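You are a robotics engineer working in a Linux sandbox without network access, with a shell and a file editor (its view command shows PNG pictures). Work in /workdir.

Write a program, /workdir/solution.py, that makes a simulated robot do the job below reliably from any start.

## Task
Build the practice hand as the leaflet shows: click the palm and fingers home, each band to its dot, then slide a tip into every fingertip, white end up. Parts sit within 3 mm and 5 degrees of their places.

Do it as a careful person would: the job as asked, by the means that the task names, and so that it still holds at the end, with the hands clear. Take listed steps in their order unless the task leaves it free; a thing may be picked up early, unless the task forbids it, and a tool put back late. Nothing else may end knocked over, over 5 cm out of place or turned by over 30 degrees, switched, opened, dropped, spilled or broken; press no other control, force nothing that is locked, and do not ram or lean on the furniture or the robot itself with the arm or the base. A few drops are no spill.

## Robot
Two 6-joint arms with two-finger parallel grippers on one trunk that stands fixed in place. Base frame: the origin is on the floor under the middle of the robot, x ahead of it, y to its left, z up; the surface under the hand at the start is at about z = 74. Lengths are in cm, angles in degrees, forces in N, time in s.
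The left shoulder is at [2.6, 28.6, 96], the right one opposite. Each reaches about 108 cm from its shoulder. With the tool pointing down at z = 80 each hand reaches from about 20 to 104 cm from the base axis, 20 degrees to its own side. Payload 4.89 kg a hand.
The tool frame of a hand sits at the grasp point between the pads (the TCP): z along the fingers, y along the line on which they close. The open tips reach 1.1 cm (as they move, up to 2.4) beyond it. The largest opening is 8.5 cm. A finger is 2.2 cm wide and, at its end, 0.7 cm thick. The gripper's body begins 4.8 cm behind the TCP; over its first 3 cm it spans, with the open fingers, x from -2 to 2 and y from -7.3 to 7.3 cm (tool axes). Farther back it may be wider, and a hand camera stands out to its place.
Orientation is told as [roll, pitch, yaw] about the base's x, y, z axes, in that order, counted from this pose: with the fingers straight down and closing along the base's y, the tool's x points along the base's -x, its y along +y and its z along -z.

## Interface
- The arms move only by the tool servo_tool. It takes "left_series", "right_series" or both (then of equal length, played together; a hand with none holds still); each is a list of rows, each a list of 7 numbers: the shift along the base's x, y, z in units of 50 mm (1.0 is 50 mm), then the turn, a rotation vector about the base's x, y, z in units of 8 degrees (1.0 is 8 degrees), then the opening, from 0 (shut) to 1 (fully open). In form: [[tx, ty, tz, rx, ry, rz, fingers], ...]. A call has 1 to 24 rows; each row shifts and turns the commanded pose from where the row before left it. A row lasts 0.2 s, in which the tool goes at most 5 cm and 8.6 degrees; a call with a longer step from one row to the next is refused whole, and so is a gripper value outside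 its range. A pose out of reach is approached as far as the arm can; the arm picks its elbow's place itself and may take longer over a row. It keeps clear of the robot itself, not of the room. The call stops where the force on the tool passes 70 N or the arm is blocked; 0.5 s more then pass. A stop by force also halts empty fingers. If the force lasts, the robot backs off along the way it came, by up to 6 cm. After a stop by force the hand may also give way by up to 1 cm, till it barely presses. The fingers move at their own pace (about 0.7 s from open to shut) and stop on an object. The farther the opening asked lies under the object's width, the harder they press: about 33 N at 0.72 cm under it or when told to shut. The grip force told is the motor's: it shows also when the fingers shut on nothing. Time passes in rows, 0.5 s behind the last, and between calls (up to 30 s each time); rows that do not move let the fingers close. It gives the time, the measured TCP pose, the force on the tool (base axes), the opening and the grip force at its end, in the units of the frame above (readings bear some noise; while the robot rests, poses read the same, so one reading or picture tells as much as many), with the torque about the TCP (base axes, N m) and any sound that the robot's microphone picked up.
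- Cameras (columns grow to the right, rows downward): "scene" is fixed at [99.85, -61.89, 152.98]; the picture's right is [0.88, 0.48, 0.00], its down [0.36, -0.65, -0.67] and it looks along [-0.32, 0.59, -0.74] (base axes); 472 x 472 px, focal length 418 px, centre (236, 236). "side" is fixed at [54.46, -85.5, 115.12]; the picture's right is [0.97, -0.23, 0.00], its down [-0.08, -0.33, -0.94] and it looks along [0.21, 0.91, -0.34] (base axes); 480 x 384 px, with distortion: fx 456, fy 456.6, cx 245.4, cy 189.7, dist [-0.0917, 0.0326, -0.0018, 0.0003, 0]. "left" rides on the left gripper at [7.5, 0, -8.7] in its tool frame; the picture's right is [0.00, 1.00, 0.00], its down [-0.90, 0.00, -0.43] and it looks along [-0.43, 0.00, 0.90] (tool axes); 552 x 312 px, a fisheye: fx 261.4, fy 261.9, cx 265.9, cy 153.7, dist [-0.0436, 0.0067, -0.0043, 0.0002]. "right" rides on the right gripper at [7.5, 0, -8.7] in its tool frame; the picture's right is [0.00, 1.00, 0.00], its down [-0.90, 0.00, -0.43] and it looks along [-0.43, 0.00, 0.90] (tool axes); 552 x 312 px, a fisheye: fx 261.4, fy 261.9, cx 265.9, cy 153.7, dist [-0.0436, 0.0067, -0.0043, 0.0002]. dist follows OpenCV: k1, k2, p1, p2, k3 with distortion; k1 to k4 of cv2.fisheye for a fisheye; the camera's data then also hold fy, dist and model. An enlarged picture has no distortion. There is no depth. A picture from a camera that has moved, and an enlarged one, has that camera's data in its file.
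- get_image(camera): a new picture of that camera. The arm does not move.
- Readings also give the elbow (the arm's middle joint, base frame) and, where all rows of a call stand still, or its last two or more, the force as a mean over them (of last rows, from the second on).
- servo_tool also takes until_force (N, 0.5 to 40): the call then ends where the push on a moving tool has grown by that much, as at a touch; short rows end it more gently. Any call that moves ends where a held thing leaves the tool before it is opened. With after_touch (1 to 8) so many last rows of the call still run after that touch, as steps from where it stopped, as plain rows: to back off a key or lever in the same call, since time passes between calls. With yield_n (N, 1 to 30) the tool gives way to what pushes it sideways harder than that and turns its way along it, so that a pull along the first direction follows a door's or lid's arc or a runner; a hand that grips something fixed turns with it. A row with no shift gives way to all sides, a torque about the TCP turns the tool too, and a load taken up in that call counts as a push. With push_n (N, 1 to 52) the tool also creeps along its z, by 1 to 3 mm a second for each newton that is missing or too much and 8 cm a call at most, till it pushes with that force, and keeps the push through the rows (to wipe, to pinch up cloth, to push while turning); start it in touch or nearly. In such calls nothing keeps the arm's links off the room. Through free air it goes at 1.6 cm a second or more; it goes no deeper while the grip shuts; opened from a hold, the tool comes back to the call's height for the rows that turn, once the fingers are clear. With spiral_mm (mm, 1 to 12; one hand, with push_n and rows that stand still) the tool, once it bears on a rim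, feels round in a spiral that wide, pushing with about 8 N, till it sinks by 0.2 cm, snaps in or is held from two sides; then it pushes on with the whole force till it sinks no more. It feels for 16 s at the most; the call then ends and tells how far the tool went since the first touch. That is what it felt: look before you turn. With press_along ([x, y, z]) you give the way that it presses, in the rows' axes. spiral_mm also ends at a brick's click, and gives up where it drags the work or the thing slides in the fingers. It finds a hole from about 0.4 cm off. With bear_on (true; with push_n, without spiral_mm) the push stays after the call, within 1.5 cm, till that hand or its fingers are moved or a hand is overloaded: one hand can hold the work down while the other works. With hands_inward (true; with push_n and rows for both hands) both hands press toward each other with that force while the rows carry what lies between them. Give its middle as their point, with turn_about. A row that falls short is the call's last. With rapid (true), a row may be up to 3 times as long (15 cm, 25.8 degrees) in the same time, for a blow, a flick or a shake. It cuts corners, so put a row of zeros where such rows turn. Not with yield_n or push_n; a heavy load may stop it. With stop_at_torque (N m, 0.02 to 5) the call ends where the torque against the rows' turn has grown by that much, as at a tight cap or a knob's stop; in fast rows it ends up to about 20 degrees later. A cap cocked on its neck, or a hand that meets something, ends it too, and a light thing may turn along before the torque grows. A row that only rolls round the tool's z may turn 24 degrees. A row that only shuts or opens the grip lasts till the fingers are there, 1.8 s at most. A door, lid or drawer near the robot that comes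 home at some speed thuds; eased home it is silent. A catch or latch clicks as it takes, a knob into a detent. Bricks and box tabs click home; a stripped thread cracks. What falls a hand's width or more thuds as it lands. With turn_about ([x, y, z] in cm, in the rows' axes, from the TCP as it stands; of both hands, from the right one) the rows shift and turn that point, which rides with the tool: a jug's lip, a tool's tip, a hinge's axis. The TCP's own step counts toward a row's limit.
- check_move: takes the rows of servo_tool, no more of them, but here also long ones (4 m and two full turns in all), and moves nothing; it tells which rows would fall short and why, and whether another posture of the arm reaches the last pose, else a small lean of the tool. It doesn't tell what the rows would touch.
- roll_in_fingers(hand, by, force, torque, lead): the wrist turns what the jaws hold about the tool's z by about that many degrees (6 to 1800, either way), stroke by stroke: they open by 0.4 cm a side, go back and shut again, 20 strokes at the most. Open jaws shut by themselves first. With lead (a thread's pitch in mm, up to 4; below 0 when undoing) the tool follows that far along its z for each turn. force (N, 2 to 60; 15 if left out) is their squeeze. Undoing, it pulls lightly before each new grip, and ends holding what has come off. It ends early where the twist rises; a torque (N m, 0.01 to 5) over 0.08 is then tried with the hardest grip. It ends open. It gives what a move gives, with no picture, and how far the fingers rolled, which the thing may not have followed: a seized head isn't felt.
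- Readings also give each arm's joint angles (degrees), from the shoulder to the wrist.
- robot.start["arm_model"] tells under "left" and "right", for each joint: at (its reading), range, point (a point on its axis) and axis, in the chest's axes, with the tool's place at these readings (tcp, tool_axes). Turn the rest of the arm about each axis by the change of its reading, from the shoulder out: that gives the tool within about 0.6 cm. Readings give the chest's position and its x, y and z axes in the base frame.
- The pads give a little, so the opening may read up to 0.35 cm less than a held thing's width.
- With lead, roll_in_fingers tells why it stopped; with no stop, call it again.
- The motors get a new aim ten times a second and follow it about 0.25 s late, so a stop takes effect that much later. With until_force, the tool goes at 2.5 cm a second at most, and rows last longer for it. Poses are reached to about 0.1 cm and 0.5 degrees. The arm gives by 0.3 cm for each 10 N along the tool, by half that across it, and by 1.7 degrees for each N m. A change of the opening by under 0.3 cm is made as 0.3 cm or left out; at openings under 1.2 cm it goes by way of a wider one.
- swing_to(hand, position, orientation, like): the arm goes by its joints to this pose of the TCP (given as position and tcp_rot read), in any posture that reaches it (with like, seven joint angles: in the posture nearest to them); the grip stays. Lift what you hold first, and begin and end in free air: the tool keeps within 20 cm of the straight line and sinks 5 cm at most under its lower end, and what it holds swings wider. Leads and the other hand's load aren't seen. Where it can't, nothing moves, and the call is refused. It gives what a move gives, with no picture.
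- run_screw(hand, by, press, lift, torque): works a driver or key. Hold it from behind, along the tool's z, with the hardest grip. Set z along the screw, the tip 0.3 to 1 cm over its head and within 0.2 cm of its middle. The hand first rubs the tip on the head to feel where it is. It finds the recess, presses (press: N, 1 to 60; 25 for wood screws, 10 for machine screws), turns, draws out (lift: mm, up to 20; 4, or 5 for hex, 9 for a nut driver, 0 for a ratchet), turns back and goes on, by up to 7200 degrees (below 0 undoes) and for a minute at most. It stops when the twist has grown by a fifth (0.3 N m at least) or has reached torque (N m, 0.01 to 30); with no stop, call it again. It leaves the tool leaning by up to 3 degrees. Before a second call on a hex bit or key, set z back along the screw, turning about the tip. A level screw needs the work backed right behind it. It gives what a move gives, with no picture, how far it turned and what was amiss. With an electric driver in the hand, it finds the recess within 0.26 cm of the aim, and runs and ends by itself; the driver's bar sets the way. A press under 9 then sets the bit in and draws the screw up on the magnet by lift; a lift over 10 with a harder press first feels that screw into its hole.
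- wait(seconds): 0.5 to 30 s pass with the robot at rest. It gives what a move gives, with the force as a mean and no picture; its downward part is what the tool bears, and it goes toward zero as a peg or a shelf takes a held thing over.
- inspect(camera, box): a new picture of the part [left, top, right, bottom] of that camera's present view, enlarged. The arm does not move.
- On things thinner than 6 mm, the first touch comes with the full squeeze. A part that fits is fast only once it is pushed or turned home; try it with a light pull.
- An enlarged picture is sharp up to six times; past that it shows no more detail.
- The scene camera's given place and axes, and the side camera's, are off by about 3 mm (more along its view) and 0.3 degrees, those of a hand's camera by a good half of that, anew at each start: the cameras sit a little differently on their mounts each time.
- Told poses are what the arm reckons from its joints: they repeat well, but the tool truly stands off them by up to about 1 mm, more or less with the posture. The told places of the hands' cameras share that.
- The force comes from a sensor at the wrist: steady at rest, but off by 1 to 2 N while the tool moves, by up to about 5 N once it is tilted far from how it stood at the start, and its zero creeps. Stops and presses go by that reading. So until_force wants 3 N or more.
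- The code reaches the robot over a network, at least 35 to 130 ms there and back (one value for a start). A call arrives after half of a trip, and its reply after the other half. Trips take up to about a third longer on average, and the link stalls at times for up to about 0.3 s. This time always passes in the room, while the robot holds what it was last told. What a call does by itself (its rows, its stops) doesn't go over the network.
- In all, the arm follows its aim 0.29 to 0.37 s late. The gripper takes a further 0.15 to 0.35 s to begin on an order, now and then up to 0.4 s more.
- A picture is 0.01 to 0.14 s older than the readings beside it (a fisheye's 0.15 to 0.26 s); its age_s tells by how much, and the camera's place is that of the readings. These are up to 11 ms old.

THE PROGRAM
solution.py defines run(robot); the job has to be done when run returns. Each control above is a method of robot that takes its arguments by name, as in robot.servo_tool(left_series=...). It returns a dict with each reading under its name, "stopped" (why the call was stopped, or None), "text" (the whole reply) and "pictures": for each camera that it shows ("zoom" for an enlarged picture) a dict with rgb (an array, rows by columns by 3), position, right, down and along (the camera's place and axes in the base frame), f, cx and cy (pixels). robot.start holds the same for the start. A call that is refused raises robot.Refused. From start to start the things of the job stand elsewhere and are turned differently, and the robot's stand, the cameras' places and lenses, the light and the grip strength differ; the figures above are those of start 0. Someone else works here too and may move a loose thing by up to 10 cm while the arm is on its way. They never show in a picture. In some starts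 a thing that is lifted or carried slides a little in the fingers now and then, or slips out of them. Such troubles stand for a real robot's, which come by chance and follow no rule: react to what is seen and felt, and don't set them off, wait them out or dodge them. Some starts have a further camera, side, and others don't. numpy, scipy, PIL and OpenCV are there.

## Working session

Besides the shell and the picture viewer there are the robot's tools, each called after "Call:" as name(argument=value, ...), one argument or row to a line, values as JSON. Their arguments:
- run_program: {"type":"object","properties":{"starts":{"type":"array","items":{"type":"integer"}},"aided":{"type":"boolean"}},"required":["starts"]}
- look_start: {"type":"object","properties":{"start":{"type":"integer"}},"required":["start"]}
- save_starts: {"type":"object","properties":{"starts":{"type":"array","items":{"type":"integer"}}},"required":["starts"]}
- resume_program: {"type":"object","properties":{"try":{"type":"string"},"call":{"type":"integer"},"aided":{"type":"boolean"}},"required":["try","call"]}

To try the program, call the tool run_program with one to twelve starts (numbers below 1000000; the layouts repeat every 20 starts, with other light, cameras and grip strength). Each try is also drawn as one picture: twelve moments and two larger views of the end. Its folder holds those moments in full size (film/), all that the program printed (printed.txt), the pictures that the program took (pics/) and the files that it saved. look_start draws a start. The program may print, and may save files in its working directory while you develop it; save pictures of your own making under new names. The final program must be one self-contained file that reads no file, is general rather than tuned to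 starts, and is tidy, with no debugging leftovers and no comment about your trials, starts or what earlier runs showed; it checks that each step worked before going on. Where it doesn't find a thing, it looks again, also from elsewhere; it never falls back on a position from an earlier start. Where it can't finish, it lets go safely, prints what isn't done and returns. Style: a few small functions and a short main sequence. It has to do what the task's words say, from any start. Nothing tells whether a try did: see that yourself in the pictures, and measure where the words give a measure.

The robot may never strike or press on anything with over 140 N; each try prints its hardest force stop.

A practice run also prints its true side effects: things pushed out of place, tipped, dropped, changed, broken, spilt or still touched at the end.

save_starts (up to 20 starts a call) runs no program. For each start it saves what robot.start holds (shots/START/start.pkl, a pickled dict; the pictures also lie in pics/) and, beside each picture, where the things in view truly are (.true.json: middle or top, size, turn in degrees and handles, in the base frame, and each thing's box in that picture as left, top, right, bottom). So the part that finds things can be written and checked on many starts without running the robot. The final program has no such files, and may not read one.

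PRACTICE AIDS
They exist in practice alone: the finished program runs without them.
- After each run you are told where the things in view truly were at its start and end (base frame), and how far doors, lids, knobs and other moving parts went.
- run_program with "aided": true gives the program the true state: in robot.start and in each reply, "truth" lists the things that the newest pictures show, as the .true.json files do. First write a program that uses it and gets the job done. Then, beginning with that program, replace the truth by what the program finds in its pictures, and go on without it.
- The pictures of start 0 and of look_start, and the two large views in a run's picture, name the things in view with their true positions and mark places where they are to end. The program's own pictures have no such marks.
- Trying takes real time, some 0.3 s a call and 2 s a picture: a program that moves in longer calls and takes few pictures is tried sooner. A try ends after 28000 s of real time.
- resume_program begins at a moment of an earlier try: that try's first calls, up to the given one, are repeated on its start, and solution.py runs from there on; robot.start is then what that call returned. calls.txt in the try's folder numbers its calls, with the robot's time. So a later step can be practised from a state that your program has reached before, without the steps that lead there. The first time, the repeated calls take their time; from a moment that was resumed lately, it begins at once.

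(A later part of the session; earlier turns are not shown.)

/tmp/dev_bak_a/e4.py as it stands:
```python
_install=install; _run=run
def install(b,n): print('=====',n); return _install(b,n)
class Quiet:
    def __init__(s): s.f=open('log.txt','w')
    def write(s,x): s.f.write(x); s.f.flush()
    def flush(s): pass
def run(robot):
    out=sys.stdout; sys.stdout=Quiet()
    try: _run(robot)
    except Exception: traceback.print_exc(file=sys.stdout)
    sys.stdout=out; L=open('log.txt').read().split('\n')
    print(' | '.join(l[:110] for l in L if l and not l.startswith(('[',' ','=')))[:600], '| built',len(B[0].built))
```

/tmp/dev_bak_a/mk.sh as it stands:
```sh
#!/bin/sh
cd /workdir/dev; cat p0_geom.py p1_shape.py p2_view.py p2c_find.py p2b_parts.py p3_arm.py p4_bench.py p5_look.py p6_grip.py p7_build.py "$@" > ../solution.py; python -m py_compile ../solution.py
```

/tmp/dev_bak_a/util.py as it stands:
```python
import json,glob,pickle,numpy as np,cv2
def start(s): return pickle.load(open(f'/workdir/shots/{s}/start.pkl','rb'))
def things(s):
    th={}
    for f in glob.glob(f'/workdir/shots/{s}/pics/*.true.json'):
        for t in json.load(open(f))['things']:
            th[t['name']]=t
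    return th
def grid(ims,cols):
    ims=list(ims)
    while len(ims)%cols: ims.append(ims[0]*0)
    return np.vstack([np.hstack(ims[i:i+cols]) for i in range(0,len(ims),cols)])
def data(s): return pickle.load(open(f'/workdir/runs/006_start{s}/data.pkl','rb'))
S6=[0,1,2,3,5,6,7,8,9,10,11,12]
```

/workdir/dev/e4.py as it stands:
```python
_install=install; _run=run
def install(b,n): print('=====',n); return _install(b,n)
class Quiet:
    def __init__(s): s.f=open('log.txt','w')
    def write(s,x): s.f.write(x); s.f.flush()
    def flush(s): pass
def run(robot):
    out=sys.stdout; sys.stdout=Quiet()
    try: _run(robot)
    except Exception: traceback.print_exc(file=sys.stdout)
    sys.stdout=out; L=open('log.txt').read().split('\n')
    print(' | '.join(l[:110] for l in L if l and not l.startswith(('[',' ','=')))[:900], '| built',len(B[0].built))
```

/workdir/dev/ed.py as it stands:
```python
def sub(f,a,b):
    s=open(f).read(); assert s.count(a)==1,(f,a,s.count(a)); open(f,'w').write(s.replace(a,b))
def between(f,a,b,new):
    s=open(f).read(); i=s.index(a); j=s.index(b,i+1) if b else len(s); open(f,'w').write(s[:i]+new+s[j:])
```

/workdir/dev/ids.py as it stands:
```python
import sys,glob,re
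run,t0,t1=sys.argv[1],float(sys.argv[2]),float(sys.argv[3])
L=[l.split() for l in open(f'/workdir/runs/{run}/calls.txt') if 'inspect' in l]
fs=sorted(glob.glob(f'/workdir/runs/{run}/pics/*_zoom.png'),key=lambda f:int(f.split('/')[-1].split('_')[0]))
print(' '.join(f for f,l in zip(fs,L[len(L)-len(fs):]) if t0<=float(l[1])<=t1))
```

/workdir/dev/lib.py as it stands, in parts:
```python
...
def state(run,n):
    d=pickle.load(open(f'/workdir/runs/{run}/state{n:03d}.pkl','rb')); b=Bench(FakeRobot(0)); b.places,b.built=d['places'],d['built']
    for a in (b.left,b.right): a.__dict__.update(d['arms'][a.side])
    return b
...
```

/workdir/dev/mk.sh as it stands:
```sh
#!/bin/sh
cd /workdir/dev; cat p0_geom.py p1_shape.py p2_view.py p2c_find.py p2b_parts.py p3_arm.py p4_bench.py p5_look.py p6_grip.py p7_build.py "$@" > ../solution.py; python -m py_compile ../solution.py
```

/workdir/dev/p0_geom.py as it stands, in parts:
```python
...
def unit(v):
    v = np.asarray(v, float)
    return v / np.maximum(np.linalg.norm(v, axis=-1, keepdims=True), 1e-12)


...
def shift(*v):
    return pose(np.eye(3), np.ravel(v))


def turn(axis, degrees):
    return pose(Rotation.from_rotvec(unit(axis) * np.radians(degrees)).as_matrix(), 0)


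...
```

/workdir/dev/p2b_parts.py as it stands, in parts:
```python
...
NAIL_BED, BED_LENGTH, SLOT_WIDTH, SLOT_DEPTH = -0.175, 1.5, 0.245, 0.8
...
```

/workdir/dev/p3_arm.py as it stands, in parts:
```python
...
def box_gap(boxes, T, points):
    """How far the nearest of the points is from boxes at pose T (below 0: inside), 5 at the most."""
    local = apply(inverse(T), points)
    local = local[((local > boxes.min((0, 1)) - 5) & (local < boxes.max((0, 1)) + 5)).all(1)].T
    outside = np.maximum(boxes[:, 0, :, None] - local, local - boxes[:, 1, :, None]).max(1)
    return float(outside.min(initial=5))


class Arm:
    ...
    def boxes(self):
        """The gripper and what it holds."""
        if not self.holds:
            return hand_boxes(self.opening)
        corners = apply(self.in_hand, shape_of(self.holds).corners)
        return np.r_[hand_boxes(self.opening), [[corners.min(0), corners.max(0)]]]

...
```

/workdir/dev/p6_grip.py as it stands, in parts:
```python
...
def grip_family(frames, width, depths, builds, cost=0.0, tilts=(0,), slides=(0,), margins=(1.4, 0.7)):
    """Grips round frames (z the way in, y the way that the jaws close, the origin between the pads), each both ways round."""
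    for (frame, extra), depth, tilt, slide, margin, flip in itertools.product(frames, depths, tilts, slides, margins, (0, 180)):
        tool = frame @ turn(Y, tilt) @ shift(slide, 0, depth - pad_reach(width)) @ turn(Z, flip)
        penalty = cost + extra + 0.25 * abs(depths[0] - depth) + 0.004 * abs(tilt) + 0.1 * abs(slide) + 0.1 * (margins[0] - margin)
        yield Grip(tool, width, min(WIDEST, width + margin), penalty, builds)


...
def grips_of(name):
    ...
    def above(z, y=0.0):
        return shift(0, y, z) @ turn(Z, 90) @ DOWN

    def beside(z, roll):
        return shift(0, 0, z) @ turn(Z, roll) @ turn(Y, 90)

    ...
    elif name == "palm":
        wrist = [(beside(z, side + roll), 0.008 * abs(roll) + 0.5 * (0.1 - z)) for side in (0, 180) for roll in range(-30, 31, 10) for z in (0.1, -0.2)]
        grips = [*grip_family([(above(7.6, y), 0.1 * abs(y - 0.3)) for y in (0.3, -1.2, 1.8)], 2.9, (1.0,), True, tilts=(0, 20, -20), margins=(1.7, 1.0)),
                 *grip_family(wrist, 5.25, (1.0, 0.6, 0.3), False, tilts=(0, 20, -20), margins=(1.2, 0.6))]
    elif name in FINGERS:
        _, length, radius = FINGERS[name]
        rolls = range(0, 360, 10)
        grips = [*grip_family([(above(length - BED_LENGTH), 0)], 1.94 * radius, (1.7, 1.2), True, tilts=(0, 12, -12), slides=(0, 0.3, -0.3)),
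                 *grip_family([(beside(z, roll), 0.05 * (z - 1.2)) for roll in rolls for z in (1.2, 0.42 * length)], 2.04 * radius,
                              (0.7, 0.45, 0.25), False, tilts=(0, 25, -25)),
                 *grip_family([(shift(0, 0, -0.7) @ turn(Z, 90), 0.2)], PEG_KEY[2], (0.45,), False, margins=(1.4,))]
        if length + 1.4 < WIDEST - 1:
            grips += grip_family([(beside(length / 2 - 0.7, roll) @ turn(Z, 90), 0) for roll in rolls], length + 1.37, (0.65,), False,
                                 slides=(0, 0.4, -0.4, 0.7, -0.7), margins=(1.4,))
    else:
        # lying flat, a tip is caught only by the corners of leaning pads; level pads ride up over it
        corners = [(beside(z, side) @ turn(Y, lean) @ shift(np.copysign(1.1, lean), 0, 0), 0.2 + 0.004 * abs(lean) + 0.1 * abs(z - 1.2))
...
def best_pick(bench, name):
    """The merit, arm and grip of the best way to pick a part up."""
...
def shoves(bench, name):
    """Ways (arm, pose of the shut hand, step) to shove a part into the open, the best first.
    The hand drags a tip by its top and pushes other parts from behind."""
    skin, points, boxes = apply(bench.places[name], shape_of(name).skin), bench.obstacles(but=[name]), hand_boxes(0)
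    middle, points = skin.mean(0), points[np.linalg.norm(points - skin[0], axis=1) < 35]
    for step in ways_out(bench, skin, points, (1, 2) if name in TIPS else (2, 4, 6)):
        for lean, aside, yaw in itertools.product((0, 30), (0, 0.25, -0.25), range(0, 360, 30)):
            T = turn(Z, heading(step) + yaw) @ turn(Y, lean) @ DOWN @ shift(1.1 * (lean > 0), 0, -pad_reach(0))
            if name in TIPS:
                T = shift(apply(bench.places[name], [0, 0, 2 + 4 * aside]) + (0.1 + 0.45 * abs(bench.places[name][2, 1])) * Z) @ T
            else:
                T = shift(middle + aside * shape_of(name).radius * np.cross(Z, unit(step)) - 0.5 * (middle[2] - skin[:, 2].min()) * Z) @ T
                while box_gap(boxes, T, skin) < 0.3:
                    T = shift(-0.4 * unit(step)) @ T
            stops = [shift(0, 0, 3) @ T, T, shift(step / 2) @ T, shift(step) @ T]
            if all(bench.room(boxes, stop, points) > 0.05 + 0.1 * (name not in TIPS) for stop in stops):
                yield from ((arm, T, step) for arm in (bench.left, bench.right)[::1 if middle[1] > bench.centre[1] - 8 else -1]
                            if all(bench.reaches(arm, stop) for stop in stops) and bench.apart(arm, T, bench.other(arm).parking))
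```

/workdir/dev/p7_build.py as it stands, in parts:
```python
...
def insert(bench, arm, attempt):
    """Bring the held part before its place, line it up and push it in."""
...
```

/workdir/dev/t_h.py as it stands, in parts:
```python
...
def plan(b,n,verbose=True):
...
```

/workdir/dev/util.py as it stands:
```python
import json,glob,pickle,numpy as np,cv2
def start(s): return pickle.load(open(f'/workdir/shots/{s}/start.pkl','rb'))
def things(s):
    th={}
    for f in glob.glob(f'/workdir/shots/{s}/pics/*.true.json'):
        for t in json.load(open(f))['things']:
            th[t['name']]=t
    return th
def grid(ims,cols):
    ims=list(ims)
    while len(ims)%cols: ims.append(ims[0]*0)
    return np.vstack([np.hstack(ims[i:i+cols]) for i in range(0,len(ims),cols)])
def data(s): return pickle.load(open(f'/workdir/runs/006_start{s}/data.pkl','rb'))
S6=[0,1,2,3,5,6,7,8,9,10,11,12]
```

```bash
cd /workdir/dev; python ids.py 034_start130 1290 1335; sed -n '/^\[160\]/,/===== little/p' ../runs/034_start130/log.txt | cut -c1-170 | grep -v "insert/\|check_built" | head -30; cat > t_x.py <<'EOF'
from lib import *
b=state('034_start130',130); T=b.places['ring']; print(T.round(2), b.centre)
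EOF
python t_x.py
```

```text
/workdir/runs/034_start130/pics/646_zoom.png /workdir/runs/034_start130/pics/649_zoom.png
[160] pick/examine merit 0.90 moved [ 0.49  0.2  -0.07] [ 0.04 -0.06  0.11] []
  t1782 pick/shove left 2 {} went [ 0.    0.   -0.01] at [67.94  5.04 95.76] F [-0.9  0.3 -0.1] open 0.0 28.3 
  t1794 pick/shove/creep left 20 {'until_force': 3} went [ 0.01 -0.03 -3.04] at [70.16  7.04 78.3 ] F [-0.5 -0.6  0.8] open 0.0 29.0 
  t1796 pick/shove/creep left 7 {'until_force': 6} went [-2.   -0.43  0.12] at [68.16  6.61 78.42] F [-0.5 -0.5  0.4] open 0.0 28.9 
ring: no grip fits on it
[161] recover/follow_stand merit 0.60 moved [ 0.01  0.   -0.01] [ 0.02 -0.02 25.25] []
[162] pick/examine merit 0.04 moved [ 0.09 -0.05  0.08] [   0.13   -0.69 -145.11] []
[163] pick/examine merit 0.15 moved [-1.77  1.11 -0.41] [ -50.18 -158.15    4.98] []
[164] pick/examine merit 0.89 moved [ 0.52  0.19 -0.03] [ 0.03 -0.07 -0.11] []
  t1841 pick/shove left 2 {} went [ 0.    0.   -0.01] at [67.99  5.04 95.75] F [-1.   0.2 -0.3] open 0.0 29.1 
  t1853 pick/shove/creep left 20 {'until_force': 3} went [-0.05  0.04 -3.02] at [70.14  7.06 78.33] F [-0.4 -0.3  0.6] open 0.0 28.7 
  t1856 pick/shove/creep left 7 {'until_force': 6} went [-1.98 -0.46  0.08] at [68.16  6.6  78.41] F [-0.6 -0.4  0.4] open 0.0 28.8 
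[165] pick/examine merit 0.04 moved [ 0.1  -0.07  0.01] [   0.42   -0.82 -144.15] []
[166] pick/examine merit 0.10 moved [ 0.32 -2.66  0.77] [-95.71 -20.04 -77.28] []
[167] pick/examine merit 0.89 moved [ 0.5   0.19 -0.05] [ 0.07 -0.07 -0.31] []
  t1890 pick/shove left 2 {} went [0. 0. 0.] at [67.99  4.99 95.73] F [-0.9  0.5 -0.1] open 0.0 28.5 
  t1902 pick/shove/creep left 21 {'until_force': 3} went [ 0.    0.01 -2.93] at [70.17  7.02 78.46] F [-0.7 -0.3  0.7] open 0.0 28.7 
  t1904 pick/shove/creep left 7 {'until_force': 6} went [-2.05 -0.49 -0.09] at [68.12  6.53 78.37] F [-0.6 -0.2  0.3] open 0.0 29.3 
[168] pick/examine merit 0.06 moved [ 0.07  0.02 -0.15] [ 0.66  0.38 90.6 ] []
[169] pick/examine merit 0.88 moved [ 0.25 -0.1  -0.4 ] [-179.46    0.64   -0.14] []
[170] pick/take/sideways merit 0.82 moved [-0.08 -0.01  0.09] [-0. -0.  0.] []
  t1951 pick/take/creep left 12 {'until_force': 5} went [ 0.01 -0.05 -3.46] at [63.59  4.65 76.98] F [-1.   0.1 -0.1] open 3.19 0.1 
  t1953 pick/take left 2 {} went [0.   0.   0.02] at [63.59  4.65 77.  ] F [-1.  -0.1  0.5] open 1.15 38.8 
[171] pick/check_hold/sideways merit 0.84 moved [ 0.07 -0.04 -0.09] [-0.  0.  0.] [1.15]
[172] hand_over/check_hold/sideways merit 0.86 moved [-0.02  0.11 -0.15] [-0.  0.  0.] [1.15]
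[173] hand_over/take/settle merit 0.87 moved [-0.06  0.11 -0.22] [0.24 0.09 0.36] [1.15]
[174] hand_over/take/settle merit 0.87 moved [-0.02  0.03  0.04] [0.25 0.07 0.38] [1.15]
[175] hand_over/take/sideways merit 0.68 moved [-0.08  0.03 -0.05] [ 0.  0. -0.] [1.15]
  t1988 hand_over/take/creep right 12 {'until_force': 5} went [-0.91  2.31 -2.38] at [66.4  -2.84 93.17] F [ 0.8 -0.4  0.9] open 3.17 0.1 
  t1990 hand_over/take right 2 {} went [ 0.03 -0.02  0.01] at [66.43 -2.86 93.18] F [ 2.8 -1.2  1.3] open 1.44 39.2 
[[ 1.   -0.01 -0.   65.37]
 [ 0.01  1.   -0.    4.45]
 [ 0.    0.    1.   75.34]
 [ 0.    0.    0.    1.  ]] [73.268 -0.923 73.956]
```

```bash
cd /workdir/dev; cat > /tmp/e.py <<'EOF'
import sys; sys.path.insert(0,'/workdir/dev')
from ed import *
sub('p6_grip.py','''                 *grip_family([(beside(z, roll), 0.05''','''                 *grip_family([(above(length - BED_LENGTH) @ turn(Z, roll), 0.3) for roll in range(30, 180, 30)], 1.94 * radius, (1.7,), False),
                 *grip_family([(beside(z, roll), 0.05''')
sub('p6_grip.py','''                    T = shift(-0.4 * unit(step)) @ T
''','''                    T = shift(-0.4 * unit(step)) @ T
                if box_gap(boxes[[0, 4]], shift(step / 2) @ T, skin) > 0:  # the pads would not get to it
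                    continue
''')
EOF
python /tmp/e.py; cat t_h.py; cat > t_x.py <<'EOF'
from t_h import *
b=state('034_start130',130); b.places['ring']=shift(1.35,0.37,0)@b.places['ring']; t=time.time(); print(best_pick(b,'ring')[:2],time.time()-t); print(plan(b,'ring'))
t=time.time(); a,T,s=next(shoves(b,'ring')); print(a.side,T[:3,3],T[:3,2],s,time.time()-t)
EOF
python t_x.py
```

```text
from lib import *
def plan(b,n,verbose=True):
    sc,arm,g=best_pick(b,n); line=''
    if g is None: return 'NONE'
    keep=b.places.pop(n); line+=f'{arm.side[0]}(w{g.width:.1f} m{sc:.2f})'
    for k in range(5):
        m=build_merit(b,arm,n,g.tool,g.width,b.obstacles())
        if m: line+=f' ok{m:.2f}'; break
        arm.holds,arm.in_hand,arm.opening,arm.width=n,inverse(g.tool),g.width,g.width; tk=b.other(arm); held=present_grip(arm); ok=None
        for _,h in ranked_grips(b,tk,n,[hands_apart(held,x)-.1 for x in grips_of(n)])[:60]:
            ok=meeting(b,arm,h)
            if ok is not None: break
        arm.holds=None
        if ok is None: line+=' NOMEET'; break
        c=apply(ok,shape_of(n).middle)-b.centre; line+=f'>{tk.side[0]}(w{h.width:.1f} a{hands_apart(held,h):.1f} at{c.round().astype(int)})'; arm,g=tk,h
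    b.places[n]=keep
    return line
if __name__=='__main__':
    P=pickle.load(open('places20.pkl','rb')); sh=SHAPES['cuff']
    for s in (3,2,7):
        b=Bench(FakeRobot(s)); b.places=dict(P[s])
        for tilt,yaw in ((turn(X,180),0),(turn(X,180),70),(FACE_UP,30)):
            b.places['cuff']=shift(*(b.centre[:2]+[-12,5]),0)@turn(Z,yaw)@resting(sh,tilt,TABLE); t=time.time(); print(s,plan(b,'cuff'),round(time.time()-t))
(np.float64(0.19528526429235074), <lib.Arm object at 0x7f757e6602f0>) 4.340432167053223
l(w1.7 m0.20)>r(w1.8 a1.8 at[-11   0   8])>l(w1.7 a1.8 at[-11   0  12]) ok0.90
left [68.905  7.613 78.357] [ 0.    -0.5   -0.866] [-3.464 -2.     0.   ] 3.0164482593536377
```

```bash
cd /workdir/dev; ./mk.sh dbg.py e4.py
```

```text
(no output)
```

Call:
run_program(
  starts=[122,146,149,152,154,156,157,158,143,145,148,150],
)

```text
start 122: the program ran to its end; ended at 1638 s after 808 calls; force stops 0; side effects: none; picture: runs/035_start122/film.png
truly, at the start (base frame, cm): hand stand middle [58.3, 9.0, 77.1], turned -90.0 degrees; gold wrist cuff middle [56.6, 46.7, 75.9], turned -61.0 degrees; long french tip middle [53.1, -9.5, 77.0], turned -111.0 degrees; long french tip middle [51.3, -14.2, 77.0], turned -111.0 degrees; long french tip middle [49.7, -18.9, 77.0], turned -111.0 degrees; long french tip middle [47.9, -23.6, 77.0], turned -111.0 degrees; long french tip middle [46.0, -28.2, 77.0], turned -111.0 degrees; practice palm middle [64.5, 31.8, 76.5], turned 7.0 degrees; practice thumb middle [47.0, 39.2, 75.8], turned 92.0 degrees; index finger middle [50.7, 28.9, 79.4], turned -88.0 degrees; middle finger middle [50.5, 33.8, 79.8], turned -88.0 degrees; ring finger middle [49.9, 48.8, 79.5], turned -88.0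 degrees; little finger middle [50.3, 38.8, 78.7], turned -88.0 degrees; left practice hand parts board middle [55.8, 39.0, 75.3], turned -88.0 degrees; right practice hand parts board middle [49.6, -18.9, 75.1], turned -111.0 degrees; practice hand leaflet middle [93.6, 19.7, 87.3], turned -101.0 degrees
truly, at the end (base frame, cm): hand stand middle [58.3, 9.0, 77.1], turned -90.0 degrees; gold wrist cuff middle [58.3, 9.0, 76.7], turned -90.0 degrees; long french tip middle [58.0, 10.1, 95.5], turned -89.0 degrees; long french tip middle [58.0, 7.9, 94.9], turned -89.0 degrees; long french tip middle [58.0, 12.3, 94.7], turned -90.0 degrees; long french tip middle [58.1, 5.7, 93.3], turned -90.0 degrees; long french tip middle [58.0, 14.8, 88.5], turned -90.0 degrees; practice palm middle [58.3, 10.3, 82.7], turned -90.0 degrees; practice thumb middle [58.3, 14.8, 85.2], turned -90.0 degrees; index finger middle [58.3, 12.3, 90.6], turned -90.0 degrees; middle finger middle [58.3, 10.1, 91.0], turned -92.0 degrees; ring finger middle [58.3, 7.9, 90.7], turned -90.0 degrees; little finger middle [58.3, 5.7, 89.9], turned -90.0 degrees; left practice hand parts board middle [56.2, 38.9, 75.3], turned -87.0 degrees; right practice hand parts board middle [49.1, -18.7, 75.1], turned -111.0 degrees
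thumb: no hand gets a good grip on it | little: it does not go in | little: it does not go in | little: it has slid too far in the jaws | tip 2: it has slipped out | built 12

start 146: the program ran to its end; ended at 1186 s after 620 calls; force stops 0; side effects: none; picture: runs/035_start146/film.png
truly, at the start (base frame, cm): hand stand middle [68.3, -1.0, 77.1], turned -90.0 degrees; gold wrist cuff middle [69.6, 40.3, 75.9], turned 39.0 degrees; long french tip middle [56.5, -18.3, 77.0], turned -81.0 degrees; long french tip middle [57.3, -23.2, 77.0], turned -81.0 degrees; long french tip middle [58.2, -28.2, 77.0], turned -81.0 degrees; long french tip middle [59.0, -33.1, 77.0], turned -81.0 degrees; long french tip middle [59.6, -38.1, 77.0], turned -81.0 degrees; practice palm middle [74.1, 23.2, 76.5], turned 39.0 degrees; practice thumb middle [52.6, 36.2, 75.0], turned -121.0 degrees; index finger middle [58.7, 18.9, 79.4], turned -92.0 degrees; middle finger middle [58.9, 23.9, 79.8], turned -92.0 degrees; ring finger middle [59.4, 38.8, 79.5], turned -92.0 degrees; little finger middle [59.1, 28.8, 78.7], turned -92.0 degrees; left practice hand parts board middle [64.5, 28.7, 75.3], turned -92.0 degrees; right practice hand parts board middle [58.1, -28.2, 75.1], turned -81.0 degrees; practice hand leaflet middle [101.6, 6.4, 87.3], turned -105.0 degrees
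truly, at the end (base frame, cm): hand stand middle [68.3, -1.0, 77.1], turned -90.0 degrees; gold wrist cuff middle [68.3, -1.0, 76.7], turned -90.0 degrees; long french tip middle [68.0, 0.1, 95.5], turned -90.0 degrees; long french tip middle [68.0, -2.1, 94.9], turned -90.0 degrees; long french tip middle [68.0, 2.3, 94.7], turned -90.0 degrees; long french tip middle [68.0, -4.3, 93.3], turned -90.0 degrees; long french tip middle [68.0, 4.8, 88.5], turned -90.0 degrees; practice palm middle [68.3, 0.3, 82.7], turned -90.0 degrees; practice thumb middle [68.3, 4.8, 85.2], turned -90.0 degrees; index finger middle [68.3, 2.3, 90.6], turned -91.0 degrees; middle finger middle [68.3, 0.1, 91.0], turned -89.0 degrees; ring finger middle [68.3, -2.1, 90.7], turned -90.0 degrees; little finger middle [68.3, -4.3, 89.9], turned -90.0 degrees; right practice hand parts board middle [57.8, -28.2, 75.1], turned -82.0 degrees; left practice hand parts board middle [64.6, 28.6, 75.3], turned -92.0 degrees
thumb: the left hand did not get to its place (stopped in row 10 (left hand): the held thing left the tool; th | tip 2: it has slipped out | built 12

start 149: the program ran to its end; ended at 1141 s after 570 calls; force stops 0; side effects: none; picture: runs/035_start149/film.png
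truly, at the start (base frame, cm): hand stand middle [73.3, 4.0, 77.1], turned -90.0 degrees; gold wrist cuff middle [77.9, 33.9, 75.9], turned 36.0 degrees; long french tip middle [68.5, -16.2, 77.0], turned -91.0 degrees; long french tip middle [68.4, -21.2, 77.0], turned -91.0 degrees; long french tip middle [68.5, -26.2, 77.0], turned -91.0 degrees; long french tip middle [68.4, -31.2, 77.0], turned -91.0 degrees; long french tip middle [68.2, -36.2, 77.0], turned -91.0 degrees; practice palm middle [75.4, 23.7, 76.5], turned 16.0 degrees; practice thumb middle [59.8, 37.4, 75.8], turned 97.0 degrees; index finger middle [63.5, 23.2, 79.4], turned -87.0 degrees; middle finger middle [63.3, 28.1, 79.8], turned -87.0 degrees; ring finger middle [62.7, 43.1, 79.5], turned -87.0 degrees; little finger middle [63.1, 33.1, 78.7], turned -87.0 degrees; left practice hand parts board middle [68.6, 33.4, 75.3], turned -87.0 degrees; right practice hand parts board middle [68.4, -26.2, 75.1], turned -91.0 degrees
truly, at the end (base frame, cm): hand stand middle [73.3, 4.0, 77.1], turned -90.0 degrees; gold wrist cuff middle [73.3, 4.0, 76.7], turned -90.0 degrees; long french tip middle [73.0, 5.1, 95.5], turned -89.0 degrees; long french tip middle [73.0, 2.9, 94.9], turned -89.0 degrees; long french tip middle [73.0, 7.3, 94.7], turned -89.0 degrees; long french tip middle [73.0, 0.7, 93.3], turned -90.0 degrees; long french tip middle [73.0, 9.8, 88.5], turned -90.0 degrees; practice palm middle [73.3, 5.3, 82.7], turned -90.0 degrees; practice thumb middle [73.3, 9.8, 85.2], turned -91.0 degrees; index finger middle [73.3, 7.3, 90.6], turned -90.0 degrees; middle finger middle [73.3, 5.1, 91.0], turned -90.0 degrees; ring finger middle [73.3, 2.9, 90.7], turned -90.0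 degrees; little finger middle [73.3, 0.7, 89.9], turned -91.0 degrees; left practice hand parts board middle [68.8, 33.4, 75.3], turned -88.0 degrees; right practice hand parts board middle [68.1, -26.2, 75.1], turned -90.0 degrees
 | built 12

start 152: the program ran to its end; ended at 1075 s after 548 calls; force stops 0; side effects: none; picture: runs/035_start152/film.png
truly, at the start (base frame, cm): hand stand middle [63.3, 14.0, 77.1], turned -90.0 degrees; gold wrist cuff middle [68.4, 52.3, 75.9], turned 83.0 degrees; long french tip middle [50.8, -3.6, 77.0], turned -75.0 degrees; long french tip middle [52.1, -8.4, 77.0], turned -75.0 degrees; long french tip middle [53.5, -13.2, 77.0], turned -75.0 degrees; long french tip middle [54.8, -18.1, 77.0], turned -75.0 degrees; long french tip middle [55.9, -23.0, 77.0], turned -75.0 degrees; practice palm middle [69.9, 44.4, 76.3], turned 19.0 degrees; practice thumb middle [45.8, 43.8, 75.0], turned 154.0 degrees; index finger middle [54.7, 33.6, 79.4], turned -84.0 degrees; middle finger middle [54.2, 38.6, 79.8], turned -84.0 degrees; ring finger middle [52.7, 53.5, 79.5], turned -84.0 degrees; little finger middle [53.7, 43.5, 78.7], turned -84.0 degrees; left practice hand parts board middle [59.2, 44.1, 75.3], turned -84.0 degrees; right practice hand parts board middle [53.4, -13.3, 75.1], turned -75.0 degrees; practice hand leaflet middle [97.9, 25.3, 87.3], turned -78.0 degrees
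truly, at the end (base frame, cm): hand stand middle [63.3, 14.0, 77.1], turned -90.0 degrees; gold wrist cuff middle [63.3, 14.0, 76.7], turned -90.0 degrees; long french tip middle [63.0, 15.1, 95.5], turned -90.0 degrees; long french tip middle [63.0, 12.9, 94.9], turned -90.0 degrees; long french tip middle [63.0, 17.3, 94.7], turned -90.0 degrees; long french tip middle [63.0, 10.7, 93.3], turned -90.0 degrees; long french tip middle [63.0, 19.8, 88.5], turned -90.0 degrees; practice palm middle [63.3, 15.3, 82.7], turned -90.0 degrees; practice thumb middle [63.3, 19.8, 85.2], turned -90.0 degrees; index finger middle [63.3, 17.3, 90.6], turned -90.0 degrees; middle finger middle [63.3, 15.1, 91.0], turned -90.0 degrees; ring finger middle [63.3, 12.9, 90.7], turned -91.0 degrees; little finger middle [63.3, 10.7, 89.9], turned -90.0 degrees; left practice hand parts board middle [59.2, 44.1, 75.3], turned -84.0 degrees; right practice hand parts board middle [53.7, -13.2, 75.1], turned -75.0 degrees
 | built 12

start 154: the program ran to its end; ended at 1370 s after 652 calls; force stops 0; side effects: none; picture: runs/035_start154/film.png
truly, at the start (base frame, cm): hand stand middle [63.3, 9.0, 77.1], turned -90.0 degrees; gold wrist cuff middle [69.4, 53.9, 75.5], turned -124.0 degrees; long french tip middle [64.9, -10.3, 77.0], turned -95.0 degrees; long french tip middle [64.4, -15.3, 77.0], turned -95.0 degrees; long french tip middle [64.2, -20.3, 77.0], turned -95.0 degrees; long french tip middle [63.7, -25.2, 77.0], turned -95.0 degrees; practice palm middle [66.0, 40.0, 76.5], turned -14.0 degrees; practice thumb middle [48.2, 51.8, 75.0], turned 177.0 degrees; index finger middle [53.8, 28.2, 79.4], turned -90.0 degrees; middle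 finger middle [53.8, 33.2, 79.8], turned -90.0 degrees; ring finger middle [53.8, 48.2, 79.5], turned -90.0 degrees; little finger middle [53.8, 38.2, 78.7], turned -90.0 degrees; left practice hand parts board middle [59.3, 38.2, 75.3], turned -90.0 degrees; right practice hand parts board middle [64.1, -20.3, 75.1], turned -95.0 degrees; practice hand leaflet middle [98.9, 1.6, 87.3], turned -74.0 degrees
truly, at the end (base frame, cm): hand stand middle [63.3, 9.0, 77.1], turned -90.0 degrees; gold wrist cuff middle [63.3, 9.0, 76.7], turned -90.0 degrees; long french tip middle [63.0, 10.1, 95.5], turned -89.0 degrees; long french tip middle [63.0, 8.0, 94.9], turned -89.0 degrees; long french tip middle [63.0, 12.3, 94.7], turned -90.0 degrees; long french tip middle [63.0, 5.7, 93.3], turned -89.0 degrees; long french tip middle [63.0, 14.9, 88.5], turned -90.0 degrees; practice palm middle [63.3, 10.3, 82.7], turned -90.0 degrees; practice thumb middle [63.3, 14.8, 85.2], turned -90.0 degrees; index finger middle [63.3, 12.3, 90.6], turned -90.0 degrees; middle finger middle [63.3, 10.1, 91.0], turned -90.0 degrees; ring finger middle [63.3, 7.9, 90.7], turned -90.0 degrees; little finger middle [63.3, 5.7, 89.9], turned -90.0 degrees; left practice hand parts board middle [59.3, 38.2, 75.3], turned -90.0 degrees; right practice hand parts board middle [64.2, -20.3, 75.1], turned -95.0 degrees
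thumb: no hand gets a good grip on it | built 12

start 156: the program ran to its end; ended at 1025 s after 546 calls; force stops 0; side effects: none; picture: runs/035_start156/film.png
truly, at the start (base frame, cm): hand stand middle [68.3, 4.0, 77.1], turned -90.0 degrees; gold wrist cuff middle [74.1, 32.1, 75.9], turned -16.0 degrees; long french tip middle [60.7, -15.7, 77.0], turned -63.0 degrees; long french tip middle [62.9, -20.2, 77.0], turned -63.0 degrees; long french tip middle [65.3, -24.6, 77.0], turned -63.0 degrees; long french tip middle [67.5, -29.1, 77.0], turned -63.0 degrees; long french tip middle [69.7, -33.6, 77.0], turned -63.0 degrees; practice palm middle [74.3, 23.7, 76.5], turned 17.0 degrees; practice thumb middle [51.8, 36.1, 75.0], turned -137.0 degrees; index finger middle [60.2, 23.8, 79.4], turned -87.0 degrees; middle finger middle [60.0, 28.8, 79.8], turned -87.0 degrees; ring finger middle [59.1, 43.7, 79.5], turned -87.0 degrees; little finger middle [59.7, 33.7, 78.7], turned -87.0 degrees; left practice hand parts board middle [65.2, 34.1, 75.3], turned -87.0 degrees; right practice hand parts board middle [65.2, -24.6, 75.1], turned -63.0 degrees
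truly, at the end (base frame, cm): hand stand middle [68.3, 4.0, 77.1], turned -90.0 degrees; gold wrist cuff middle [68.3, 4.0, 76.7], turned -90.0 degrees; long french tip middle [68.0, 5.1, 95.5], turned -90.0 degrees; long french tip middle [68.0, 2.9, 94.9], turned -90.0 degrees; long french tip middle [68.0, 7.3, 94.7], turned -90.0 degrees; long french tip middle [68.0, 0.7, 93.3], turned -90.0 degrees; long french tip middle [68.0, 9.8, 88.5], turned -90.0 degrees; practice palm middle [68.3, 5.3, 82.7], turned -90.0 degrees; practice thumb middle [68.3, 9.8, 85.2], turned -90.0 degrees; index finger middle [68.3, 7.3, 90.6], turned -90.0 degrees; middle finger middle [68.3, 5.1, 91.0], turned -90.0 degrees; ring finger middle [68.3, 2.9, 90.7], turned -90.0 degrees; little finger middle [68.3, 0.7, 89.9], turned -90.0 degrees; left practice hand parts board middle [65.2, 34.1, 75.3], turned -87.0 degrees; right practice hand parts board middle [65.3, -24.6, 75.1], turned -63.0 degrees
 | built 12

start 157: the program ran to its end; ended at 1068 s after 549 calls; force stops 0; side effects: none; picture: runs/035_start157/film.png
truly, at the start (base frame, cm): hand stand middle [63.3, 9.0, 77.1], turned -90.0 degrees; gold wrist cuff middle [64.3, 48.4, 75.9], turned 58.0 degrees; long french tip middle [60.3, -9.5, 77.0], turned -75.0 degrees; long french tip middle [61.6, -14.4, 77.0], turned -75.0 degrees; long french tip middle [63.1, -19.2, 77.0], turned -75.0 degrees; long french tip middle [64.4, -24.0, 77.0], turned -75.0 degrees; long french tip middle [65.5, -28.8, 77.0], turned -75.0 degrees; practice palm middle [66.0, 37.5, 79.7], turned 156.0 degrees; practice thumb middle [47.7, 33.4, 75.1], turned 98.0 degrees; index finger middle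 [54.8, 27.3, 79.4], turned -92.0 degrees; middle finger middle [55.0, 32.3, 79.8], turned -92.0 degrees; ring finger middle [55.7, 47.3, 79.5], turned -92.0 degrees; little finger middle [55.2, 37.3, 78.7], turned -92.0 degrees; left practice hand parts board middle [60.7, 37.1, 75.3], turned -92.0 degrees; right practice hand parts board middle [63.0, -19.2, 75.1], turned -75.0 degrees; practice hand leaflet middle [98.2, 14.2, 87.3], turned -97.0 degrees
truly, at the end (base frame, cm): hand stand middle [63.3, 9.0, 77.1], turned -90.0 degrees; gold wrist cuff middle [63.3, 9.0, 76.7], turned -90.0 degrees; long french tip middle [63.0, 10.1, 95.5], turned -90.0 degrees; long french tip middle [63.0, 7.9, 94.9], turned -90.0 degrees; long french tip middle [63.0, 12.3, 94.7], turned -90.0 degrees; long french tip middle [63.0, 5.7, 93.3], turned -90.0 degrees; long french tip middle [63.0, 14.8, 88.5], turned -90.0 degrees; practice palm middle [63.3, 10.3, 82.7], turned -90.0 degrees; practice thumb middle [63.3, 14.8, 85.2], turned -90.0 degrees; index finger middle [63.3, 12.3, 90.6], turned -90.0 degrees; middle finger middle [63.3, 10.1, 91.0], turned -91.0 degrees; ring finger middle [63.3, 7.9, 90.7], turned -91.0 degrees; little finger middle [63.3, 5.7, 89.9], turned -90.0 degrees; left practice hand parts board middle [60.7, 37.1, 75.3], turned -92.0 degrees; right practice hand parts board middle [63.2, -19.1, 75.1], turned -74.0 degrees
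ring: it does not go in | built 12

start 158: the program ran to its end; ended at 1076 s after 548 calls; force stops 0; side effects: none; picture: runs/035_start158/film.png
truly, at the start (base frame, cm): hand stand middle [73.3, -1.0, 77.1], turned -90.0 degrees; gold wrist cuff middle [80.0, 38.6, 75.9], turned 110.0 degrees; long french tip middle [69.1, -20.3, 77.0], turned -85.0 degrees; long french tip middle [69.5, -25.3, 77.0], turned -85.0 degrees; long french tip middle [70.0, -30.3, 77.0], turned -85.0 degrees; long french tip middle [70.4, -35.3, 77.0], turned -85.0 degrees; long french tip middle [70.7, -40.3, 77.0], turned -85.0 degrees; practice palm middle [81.9, 24.0, 76.3], turned -100.0 degrees; practice thumb middle [61.0, 40.0, 75.8], turned 38.0 degrees; index finger middle [65.4, 17.8, 79.4], turned -88.0 degrees; middle finger middle [65.2, 22.8, 79.8], turned -88.0 degrees; ring finger middle [64.8, 37.8, 79.5], turned -88.0 degrees; little finger middle [65.1, 27.8, 78.7], turned -88.0 degrees; right practice hand parts board middle [70.0, -30.3, 75.1], turned -85.0 degrees; left practice hand parts board middle [70.6, 27.9, 75.3], turned -88.0 degrees
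truly, at the end (base frame, cm): hand stand middle [73.3, -1.0, 77.1], turned -90.0 degrees; gold wrist cuff middle [73.3, -0.9, 76.7], turned -90.0 degrees; long french tip middle [73.0, 0.2, 95.5], turned -90.0 degrees; long french tip middle [73.0, -2.0, 94.9], turned -90.0 degrees; long french tip middle [73.0, 2.3, 94.7], turned -90.0 degrees; long french tip middle [73.0, -4.3, 93.3], turned -90.0 degrees; long french tip middle [73.0, 4.9, 88.5], turned -90.0 degrees; practice palm middle [73.3, 0.3, 82.7], turned -90.0 degrees; practice thumb middle [73.3, 4.8, 85.2], turned -90.0 degrees; index finger middle [73.3, 2.3, 90.6], turned -92.0 degrees; middle finger middle [73.3, 0.1, 91.0], turned -90.0 degrees; ring finger middle [73.3, -2.1, 90.7], turned -90.0 degrees; little finger middle [73.3, -4.3, 89.9], turned -90.0 degrees; right practice hand parts board middle [70.1, -30.3, 75.1], turned -85.0 degrees; left practice hand parts board middle [70.6, 27.9, 75.3], turned -88.0 degrees
 | built 12

start 143: the program ran to its end; ended at 1160 s after 572 calls; force stops 0; side effects: none; picture: runs/035_start143/film.png
truly, at the start (base frame, cm): hand stand middle [73.3, 14.0, 77.1], turned -90.0 degrees; gold wrist cuff middle [89.8, 59.6, 75.1], turned -89.0 degrees; long french tip middle [66.3, -4.4, 77.0], turned -111.0 degrees; long french tip middle [64.6, -9.1, 77.0], turned -111.0 degrees; long french tip middle [62.9, -13.8, 77.0], turned -111.0 degrees; long french tip middle [61.1, -18.5, 77.0], turned -111.0 degrees; long french tip middle [59.2, -23.1, 77.0], turned -111.0 degrees; practice palm middle [72.2, 36.2, 79.7], turned -40.0 degrees; practice thumb middle [59.5, 55.7, 75.8], turned 66.0 degrees; index finger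 middle [63.8, 33.2, 79.4], turned -90.0 degrees; middle finger middle [63.8, 38.2, 79.8], turned -90.0 degrees; ring finger middle [63.8, 53.2, 79.5], turned -90.0 degrees; little finger middle [63.8, 43.2, 78.7], turned -90.0 degrees; right practice hand parts board middle [62.8, -13.8, 75.1], turned -111.0 degrees; left practice hand parts board middle [69.3, 43.2, 75.3], turned -90.0 degrees
truly, at the end (base frame, cm): hand stand middle [73.3, 14.0, 77.1], turned -90.0 degrees; gold wrist cuff middle [73.3, 14.0, 76.7], turned -90.0 degrees; long french tip middle [73.0, 12.9, 94.9], turned -89.0 degrees; long french tip middle [73.0, 15.1, 95.5], turned -90.0 degrees; long french tip middle [73.0, 17.3, 94.7], turned -89.0 degrees; long french tip middle [73.0, 10.7, 93.3], turned -90.0 degrees; long french tip middle [73.0, 19.8, 88.5], turned -90.0 degrees; practice palm middle [73.3, 15.3, 82.7], turned -90.0 degrees; practice thumb middle [73.3, 19.8, 85.2], turned -90.0 degrees; index finger middle [73.3, 17.3, 90.6], turned -90.0 degrees; middle finger middle [73.3, 15.1, 91.0], turned -90.0 degrees; ring finger middle [73.3, 12.9, 90.7], turned -91.0 degrees; little finger middle [73.3, 10.7, 89.9], turned -90.0 degrees; left practice hand parts board middle [69.3, 43.2, 75.3], turned -90.0 degrees; right practice hand parts board middle [62.5, -13.6, 75.1], turned -111.0 degrees
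tip 3: it has slipped out | built 12

start 145: the program ran to its end; ended at 1123 s after 567 calls; force stops 0; side effects: none; picture: runs/035_start145/film.png
truly, at the start (base frame, cm): hand stand middle [78.3, 9.0, 77.1], turned -90.0 degrees; gold wrist cuff middle [81.9, 50.9, 75.9], turned -26.0 degrees; long french tip middle [72.0, -9.8, 77.0], turned -70.0 degrees; long french tip middle [73.7, -14.5, 77.0], turned -70.0 degrees; long french tip middle [75.6, -19.2, 77.0], turned -70.0 degrees; long french tip middle [77.3, -23.8, 77.0], turned -70.0 degrees; long french tip middle [78.9, -28.6, 77.0], turned -70.0 degrees; practice palm middle [75.8, 28.9, 76.5], turned -91.0 degrees; practice thumb middle [58.2, 32.8, 75.0], turned 28.0 degrees; index finger middle [68.8, 28.2, 79.4], turned -90.0 degrees; middle finger middle [68.8, 33.2, 79.8], turned -90.0 degrees; ring finger middle [68.8, 48.2, 79.5], turned -90.0 degrees; little finger middle [68.8, 38.2, 78.7], turned -90.0 degrees; right practice hand parts board middle [75.5, -19.2, 75.1], turned -70.0 degrees; left practice hand parts board middle [74.3, 38.2, 75.3], turned -90.0 degrees
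truly, at the end (base frame, cm): hand stand middle [78.3, 9.0, 77.1], turned -90.0 degrees; gold wrist cuff middle [78.3, 9.0, 76.7], turned -90.0 degrees; long french tip middle [78.0, 10.1, 95.5], turned -89.0 degrees; long french tip middle [78.0, 7.9, 94.9], turned -90.0 degrees; long french tip middle [78.0, 12.3, 94.7], turned -90.0 degrees; long french tip middle [78.0, 14.8, 88.5], turned -90.0 degrees; long french tip middle [78.0, 5.7, 93.3], turned -90.0 degrees; practice palm middle [78.3, 10.3, 82.7], turned -90.0 degrees; practice thumb middle [78.3, 14.8, 85.2], turned -89.0 degrees; index finger middle [78.3, 12.3, 90.6], turned -90.0 degrees; middle finger middle [78.3, 10.1, 91.0], turned -91.0 degrees; ring finger middle [78.3, 7.9, 90.7], turned -90.0 degrees; little finger middle [78.3, 5.7, 89.9], turned -90.0 degrees; left practice hand parts board middle [74.3, 38.2, 75.3], turned -90.0 degrees
thumb: the jaws missed it | built 12

start 148: the program ran to its end; ended at 1147 s after 589 calls; force stops 0; side effects: none; picture: runs/035_start148/film.png
truly, at the start (base frame, cm): hand stand middle [73.3, -1.0, 77.1], turned -90.0 degrees; gold wrist cuff middle [80.0, 43.6, 75.1], turned 171.0 degrees; long french tip middle [73.8, -20.6, 77.0], turned -111.0 degrees; long french tip middle [72.0, -25.3, 77.0], turned -111.0 degrees; long french tip middle [70.4, -30.0, 77.0], turned -111.0 degrees; long french tip middle [68.6, -34.7, 77.0], turned -111.0 degrees; long french tip middle [66.7, -39.3, 77.0], turned -111.0 degrees; practice palm middle [80.0, 21.2, 76.4], turned 122.0 degrees; practice thumb middle [57.1, 14.7, 75.0], turned 58.0 degrees; index finger middle [63.8, 18.2, 79.4], turned -90.0 degrees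; middle finger middle [63.8, 23.2, 79.8], turned -90.0 degrees; ring finger middle [63.8, 38.2, 79.5], turned -90.0 degrees; little finger middle [63.8, 28.2, 78.7], turned -90.0 degrees; left practice hand parts board middle [69.3, 28.2, 75.3], turned -90.0 degrees; right practice hand parts board middle [70.3, -30.0, 75.1], turned -111.0 degrees
truly, at the end (base frame, cm): hand stand middle [73.3, -1.0, 77.1], turned -90.0 degrees; gold wrist cuff middle [73.3, -1.0, 76.7], turned -90.0 degrees; long french tip middle [73.0, 0.1, 95.5], turned -90.0 degrees; long french tip middle [73.0, -2.0, 94.9], turned -90.0 degrees; long french tip middle [73.0, 2.3, 94.7], turned -90.0 degrees; long french tip middle [73.0, -4.3, 93.3], turned -90.0 degrees; long french tip middle [73.0, 4.8, 88.5], turned -90.0 degrees; practice palm middle [73.3, 0.3, 82.7], turned -90.0 degrees; practice thumb middle [73.3, 4.8, 85.2], turned -90.0 degrees; index finger middle [73.3, 2.3, 90.6], turned -90.0 degrees; middle finger middle [73.3, 0.1, 91.0], turned -91.0 degrees; ring finger middle [73.3, -2.1, 90.7], turned -90.0 degrees; little finger middle [73.3, -4.3, 89.9], turned -90.0 degrees; left practice hand parts board middle [69.3, 28.2, 75.3], turned -90.0 degrees; right practice hand parts board middle [70.7, -30.1, 75.1], turned -111.0 degrees
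tip 4: it has slipped out | built 12

start 150: the program ran to its end; ended at 1179 s after 583 calls; force stops 0; side effects: none; picture: runs/035_start150/film.png
truly, at the start (base frame, cm): hand stand middle [73.3, -1.0, 77.1], turned -90.0 degrees; gold wrist cuff middle [77.8, 44.7, 75.1], turned 158.0 degrees; long french tip middle [72.1, -20.8, 77.0], turned -95.0 degrees; long french tip middle [71.6, -25.8, 77.0], turned -95.0 degrees; long french tip middle [71.3, -30.7, 77.0], turned -95.0 degrees; long french tip middle [70.9, -35.7, 77.0], turned -95.0 degrees; long french tip middle [70.3, -40.7, 77.0], turned -95.0 degrees; practice palm middle [80.0, 27.7, 76.5], turned -158.0 degrees; practice thumb middle [59.9, 18.6, 75.8], turned -169.0 degrees; index finger middle [63.8, 18.2, 79.4], turned -90.0 degrees; middle finger middle [63.8, 23.2, 79.8], turned -90.0 degrees; ring finger middle [63.8, 38.2, 79.5], turned -90.0 degrees; little finger middle [63.8, 28.2, 78.7], turned -90.0 degrees; right practice hand parts board middle [71.3, -30.7, 75.1], turned -95.0 degrees; left practice hand parts board middle [69.3, 28.2, 75.3], turned -90.0 degrees
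truly, at the end (base frame, cm): hand stand middle [73.3, -1.0, 77.1], turned -90.0 degrees; gold wrist cuff middle [73.3, -1.0, 76.7], turned -90.0 degrees; long french tip middle [73.0, 0.1, 95.5], turned -90.0 degrees; long french tip middle [73.0, -2.1, 94.9], turned -89.0 degrees; long french tip middle [73.0, 2.3, 94.7], turned -89.0 degrees; long french tip middle [73.0, -4.3, 93.3], turned -90.0 degrees; long french tip middle [73.0, 4.8, 88.5], turned -90.0 degrees; practice palm middle [73.3, 0.3, 82.7], turned -90.0 degrees; practice thumb middle [73.3, 4.8, 85.2], turned -90.0 degrees; index finger middle [73.3, 2.3, 90.6], turned -90.0 degrees; middle finger middle [73.3, 0.1, 91.0], turned -90.0 degrees; ring finger middle [73.3, -2.1, 90.7], turned -91.0 degrees; little finger middle [73.3, -4.3, 89.9], turned -90.0 degrees; left practice hand parts board middle [69.3, 28.2, 75.3], turned -90.0 degrees; right practice hand parts board middle [71.0, -30.7, 75.1], turned -95.0 degrees
 | built 12
```

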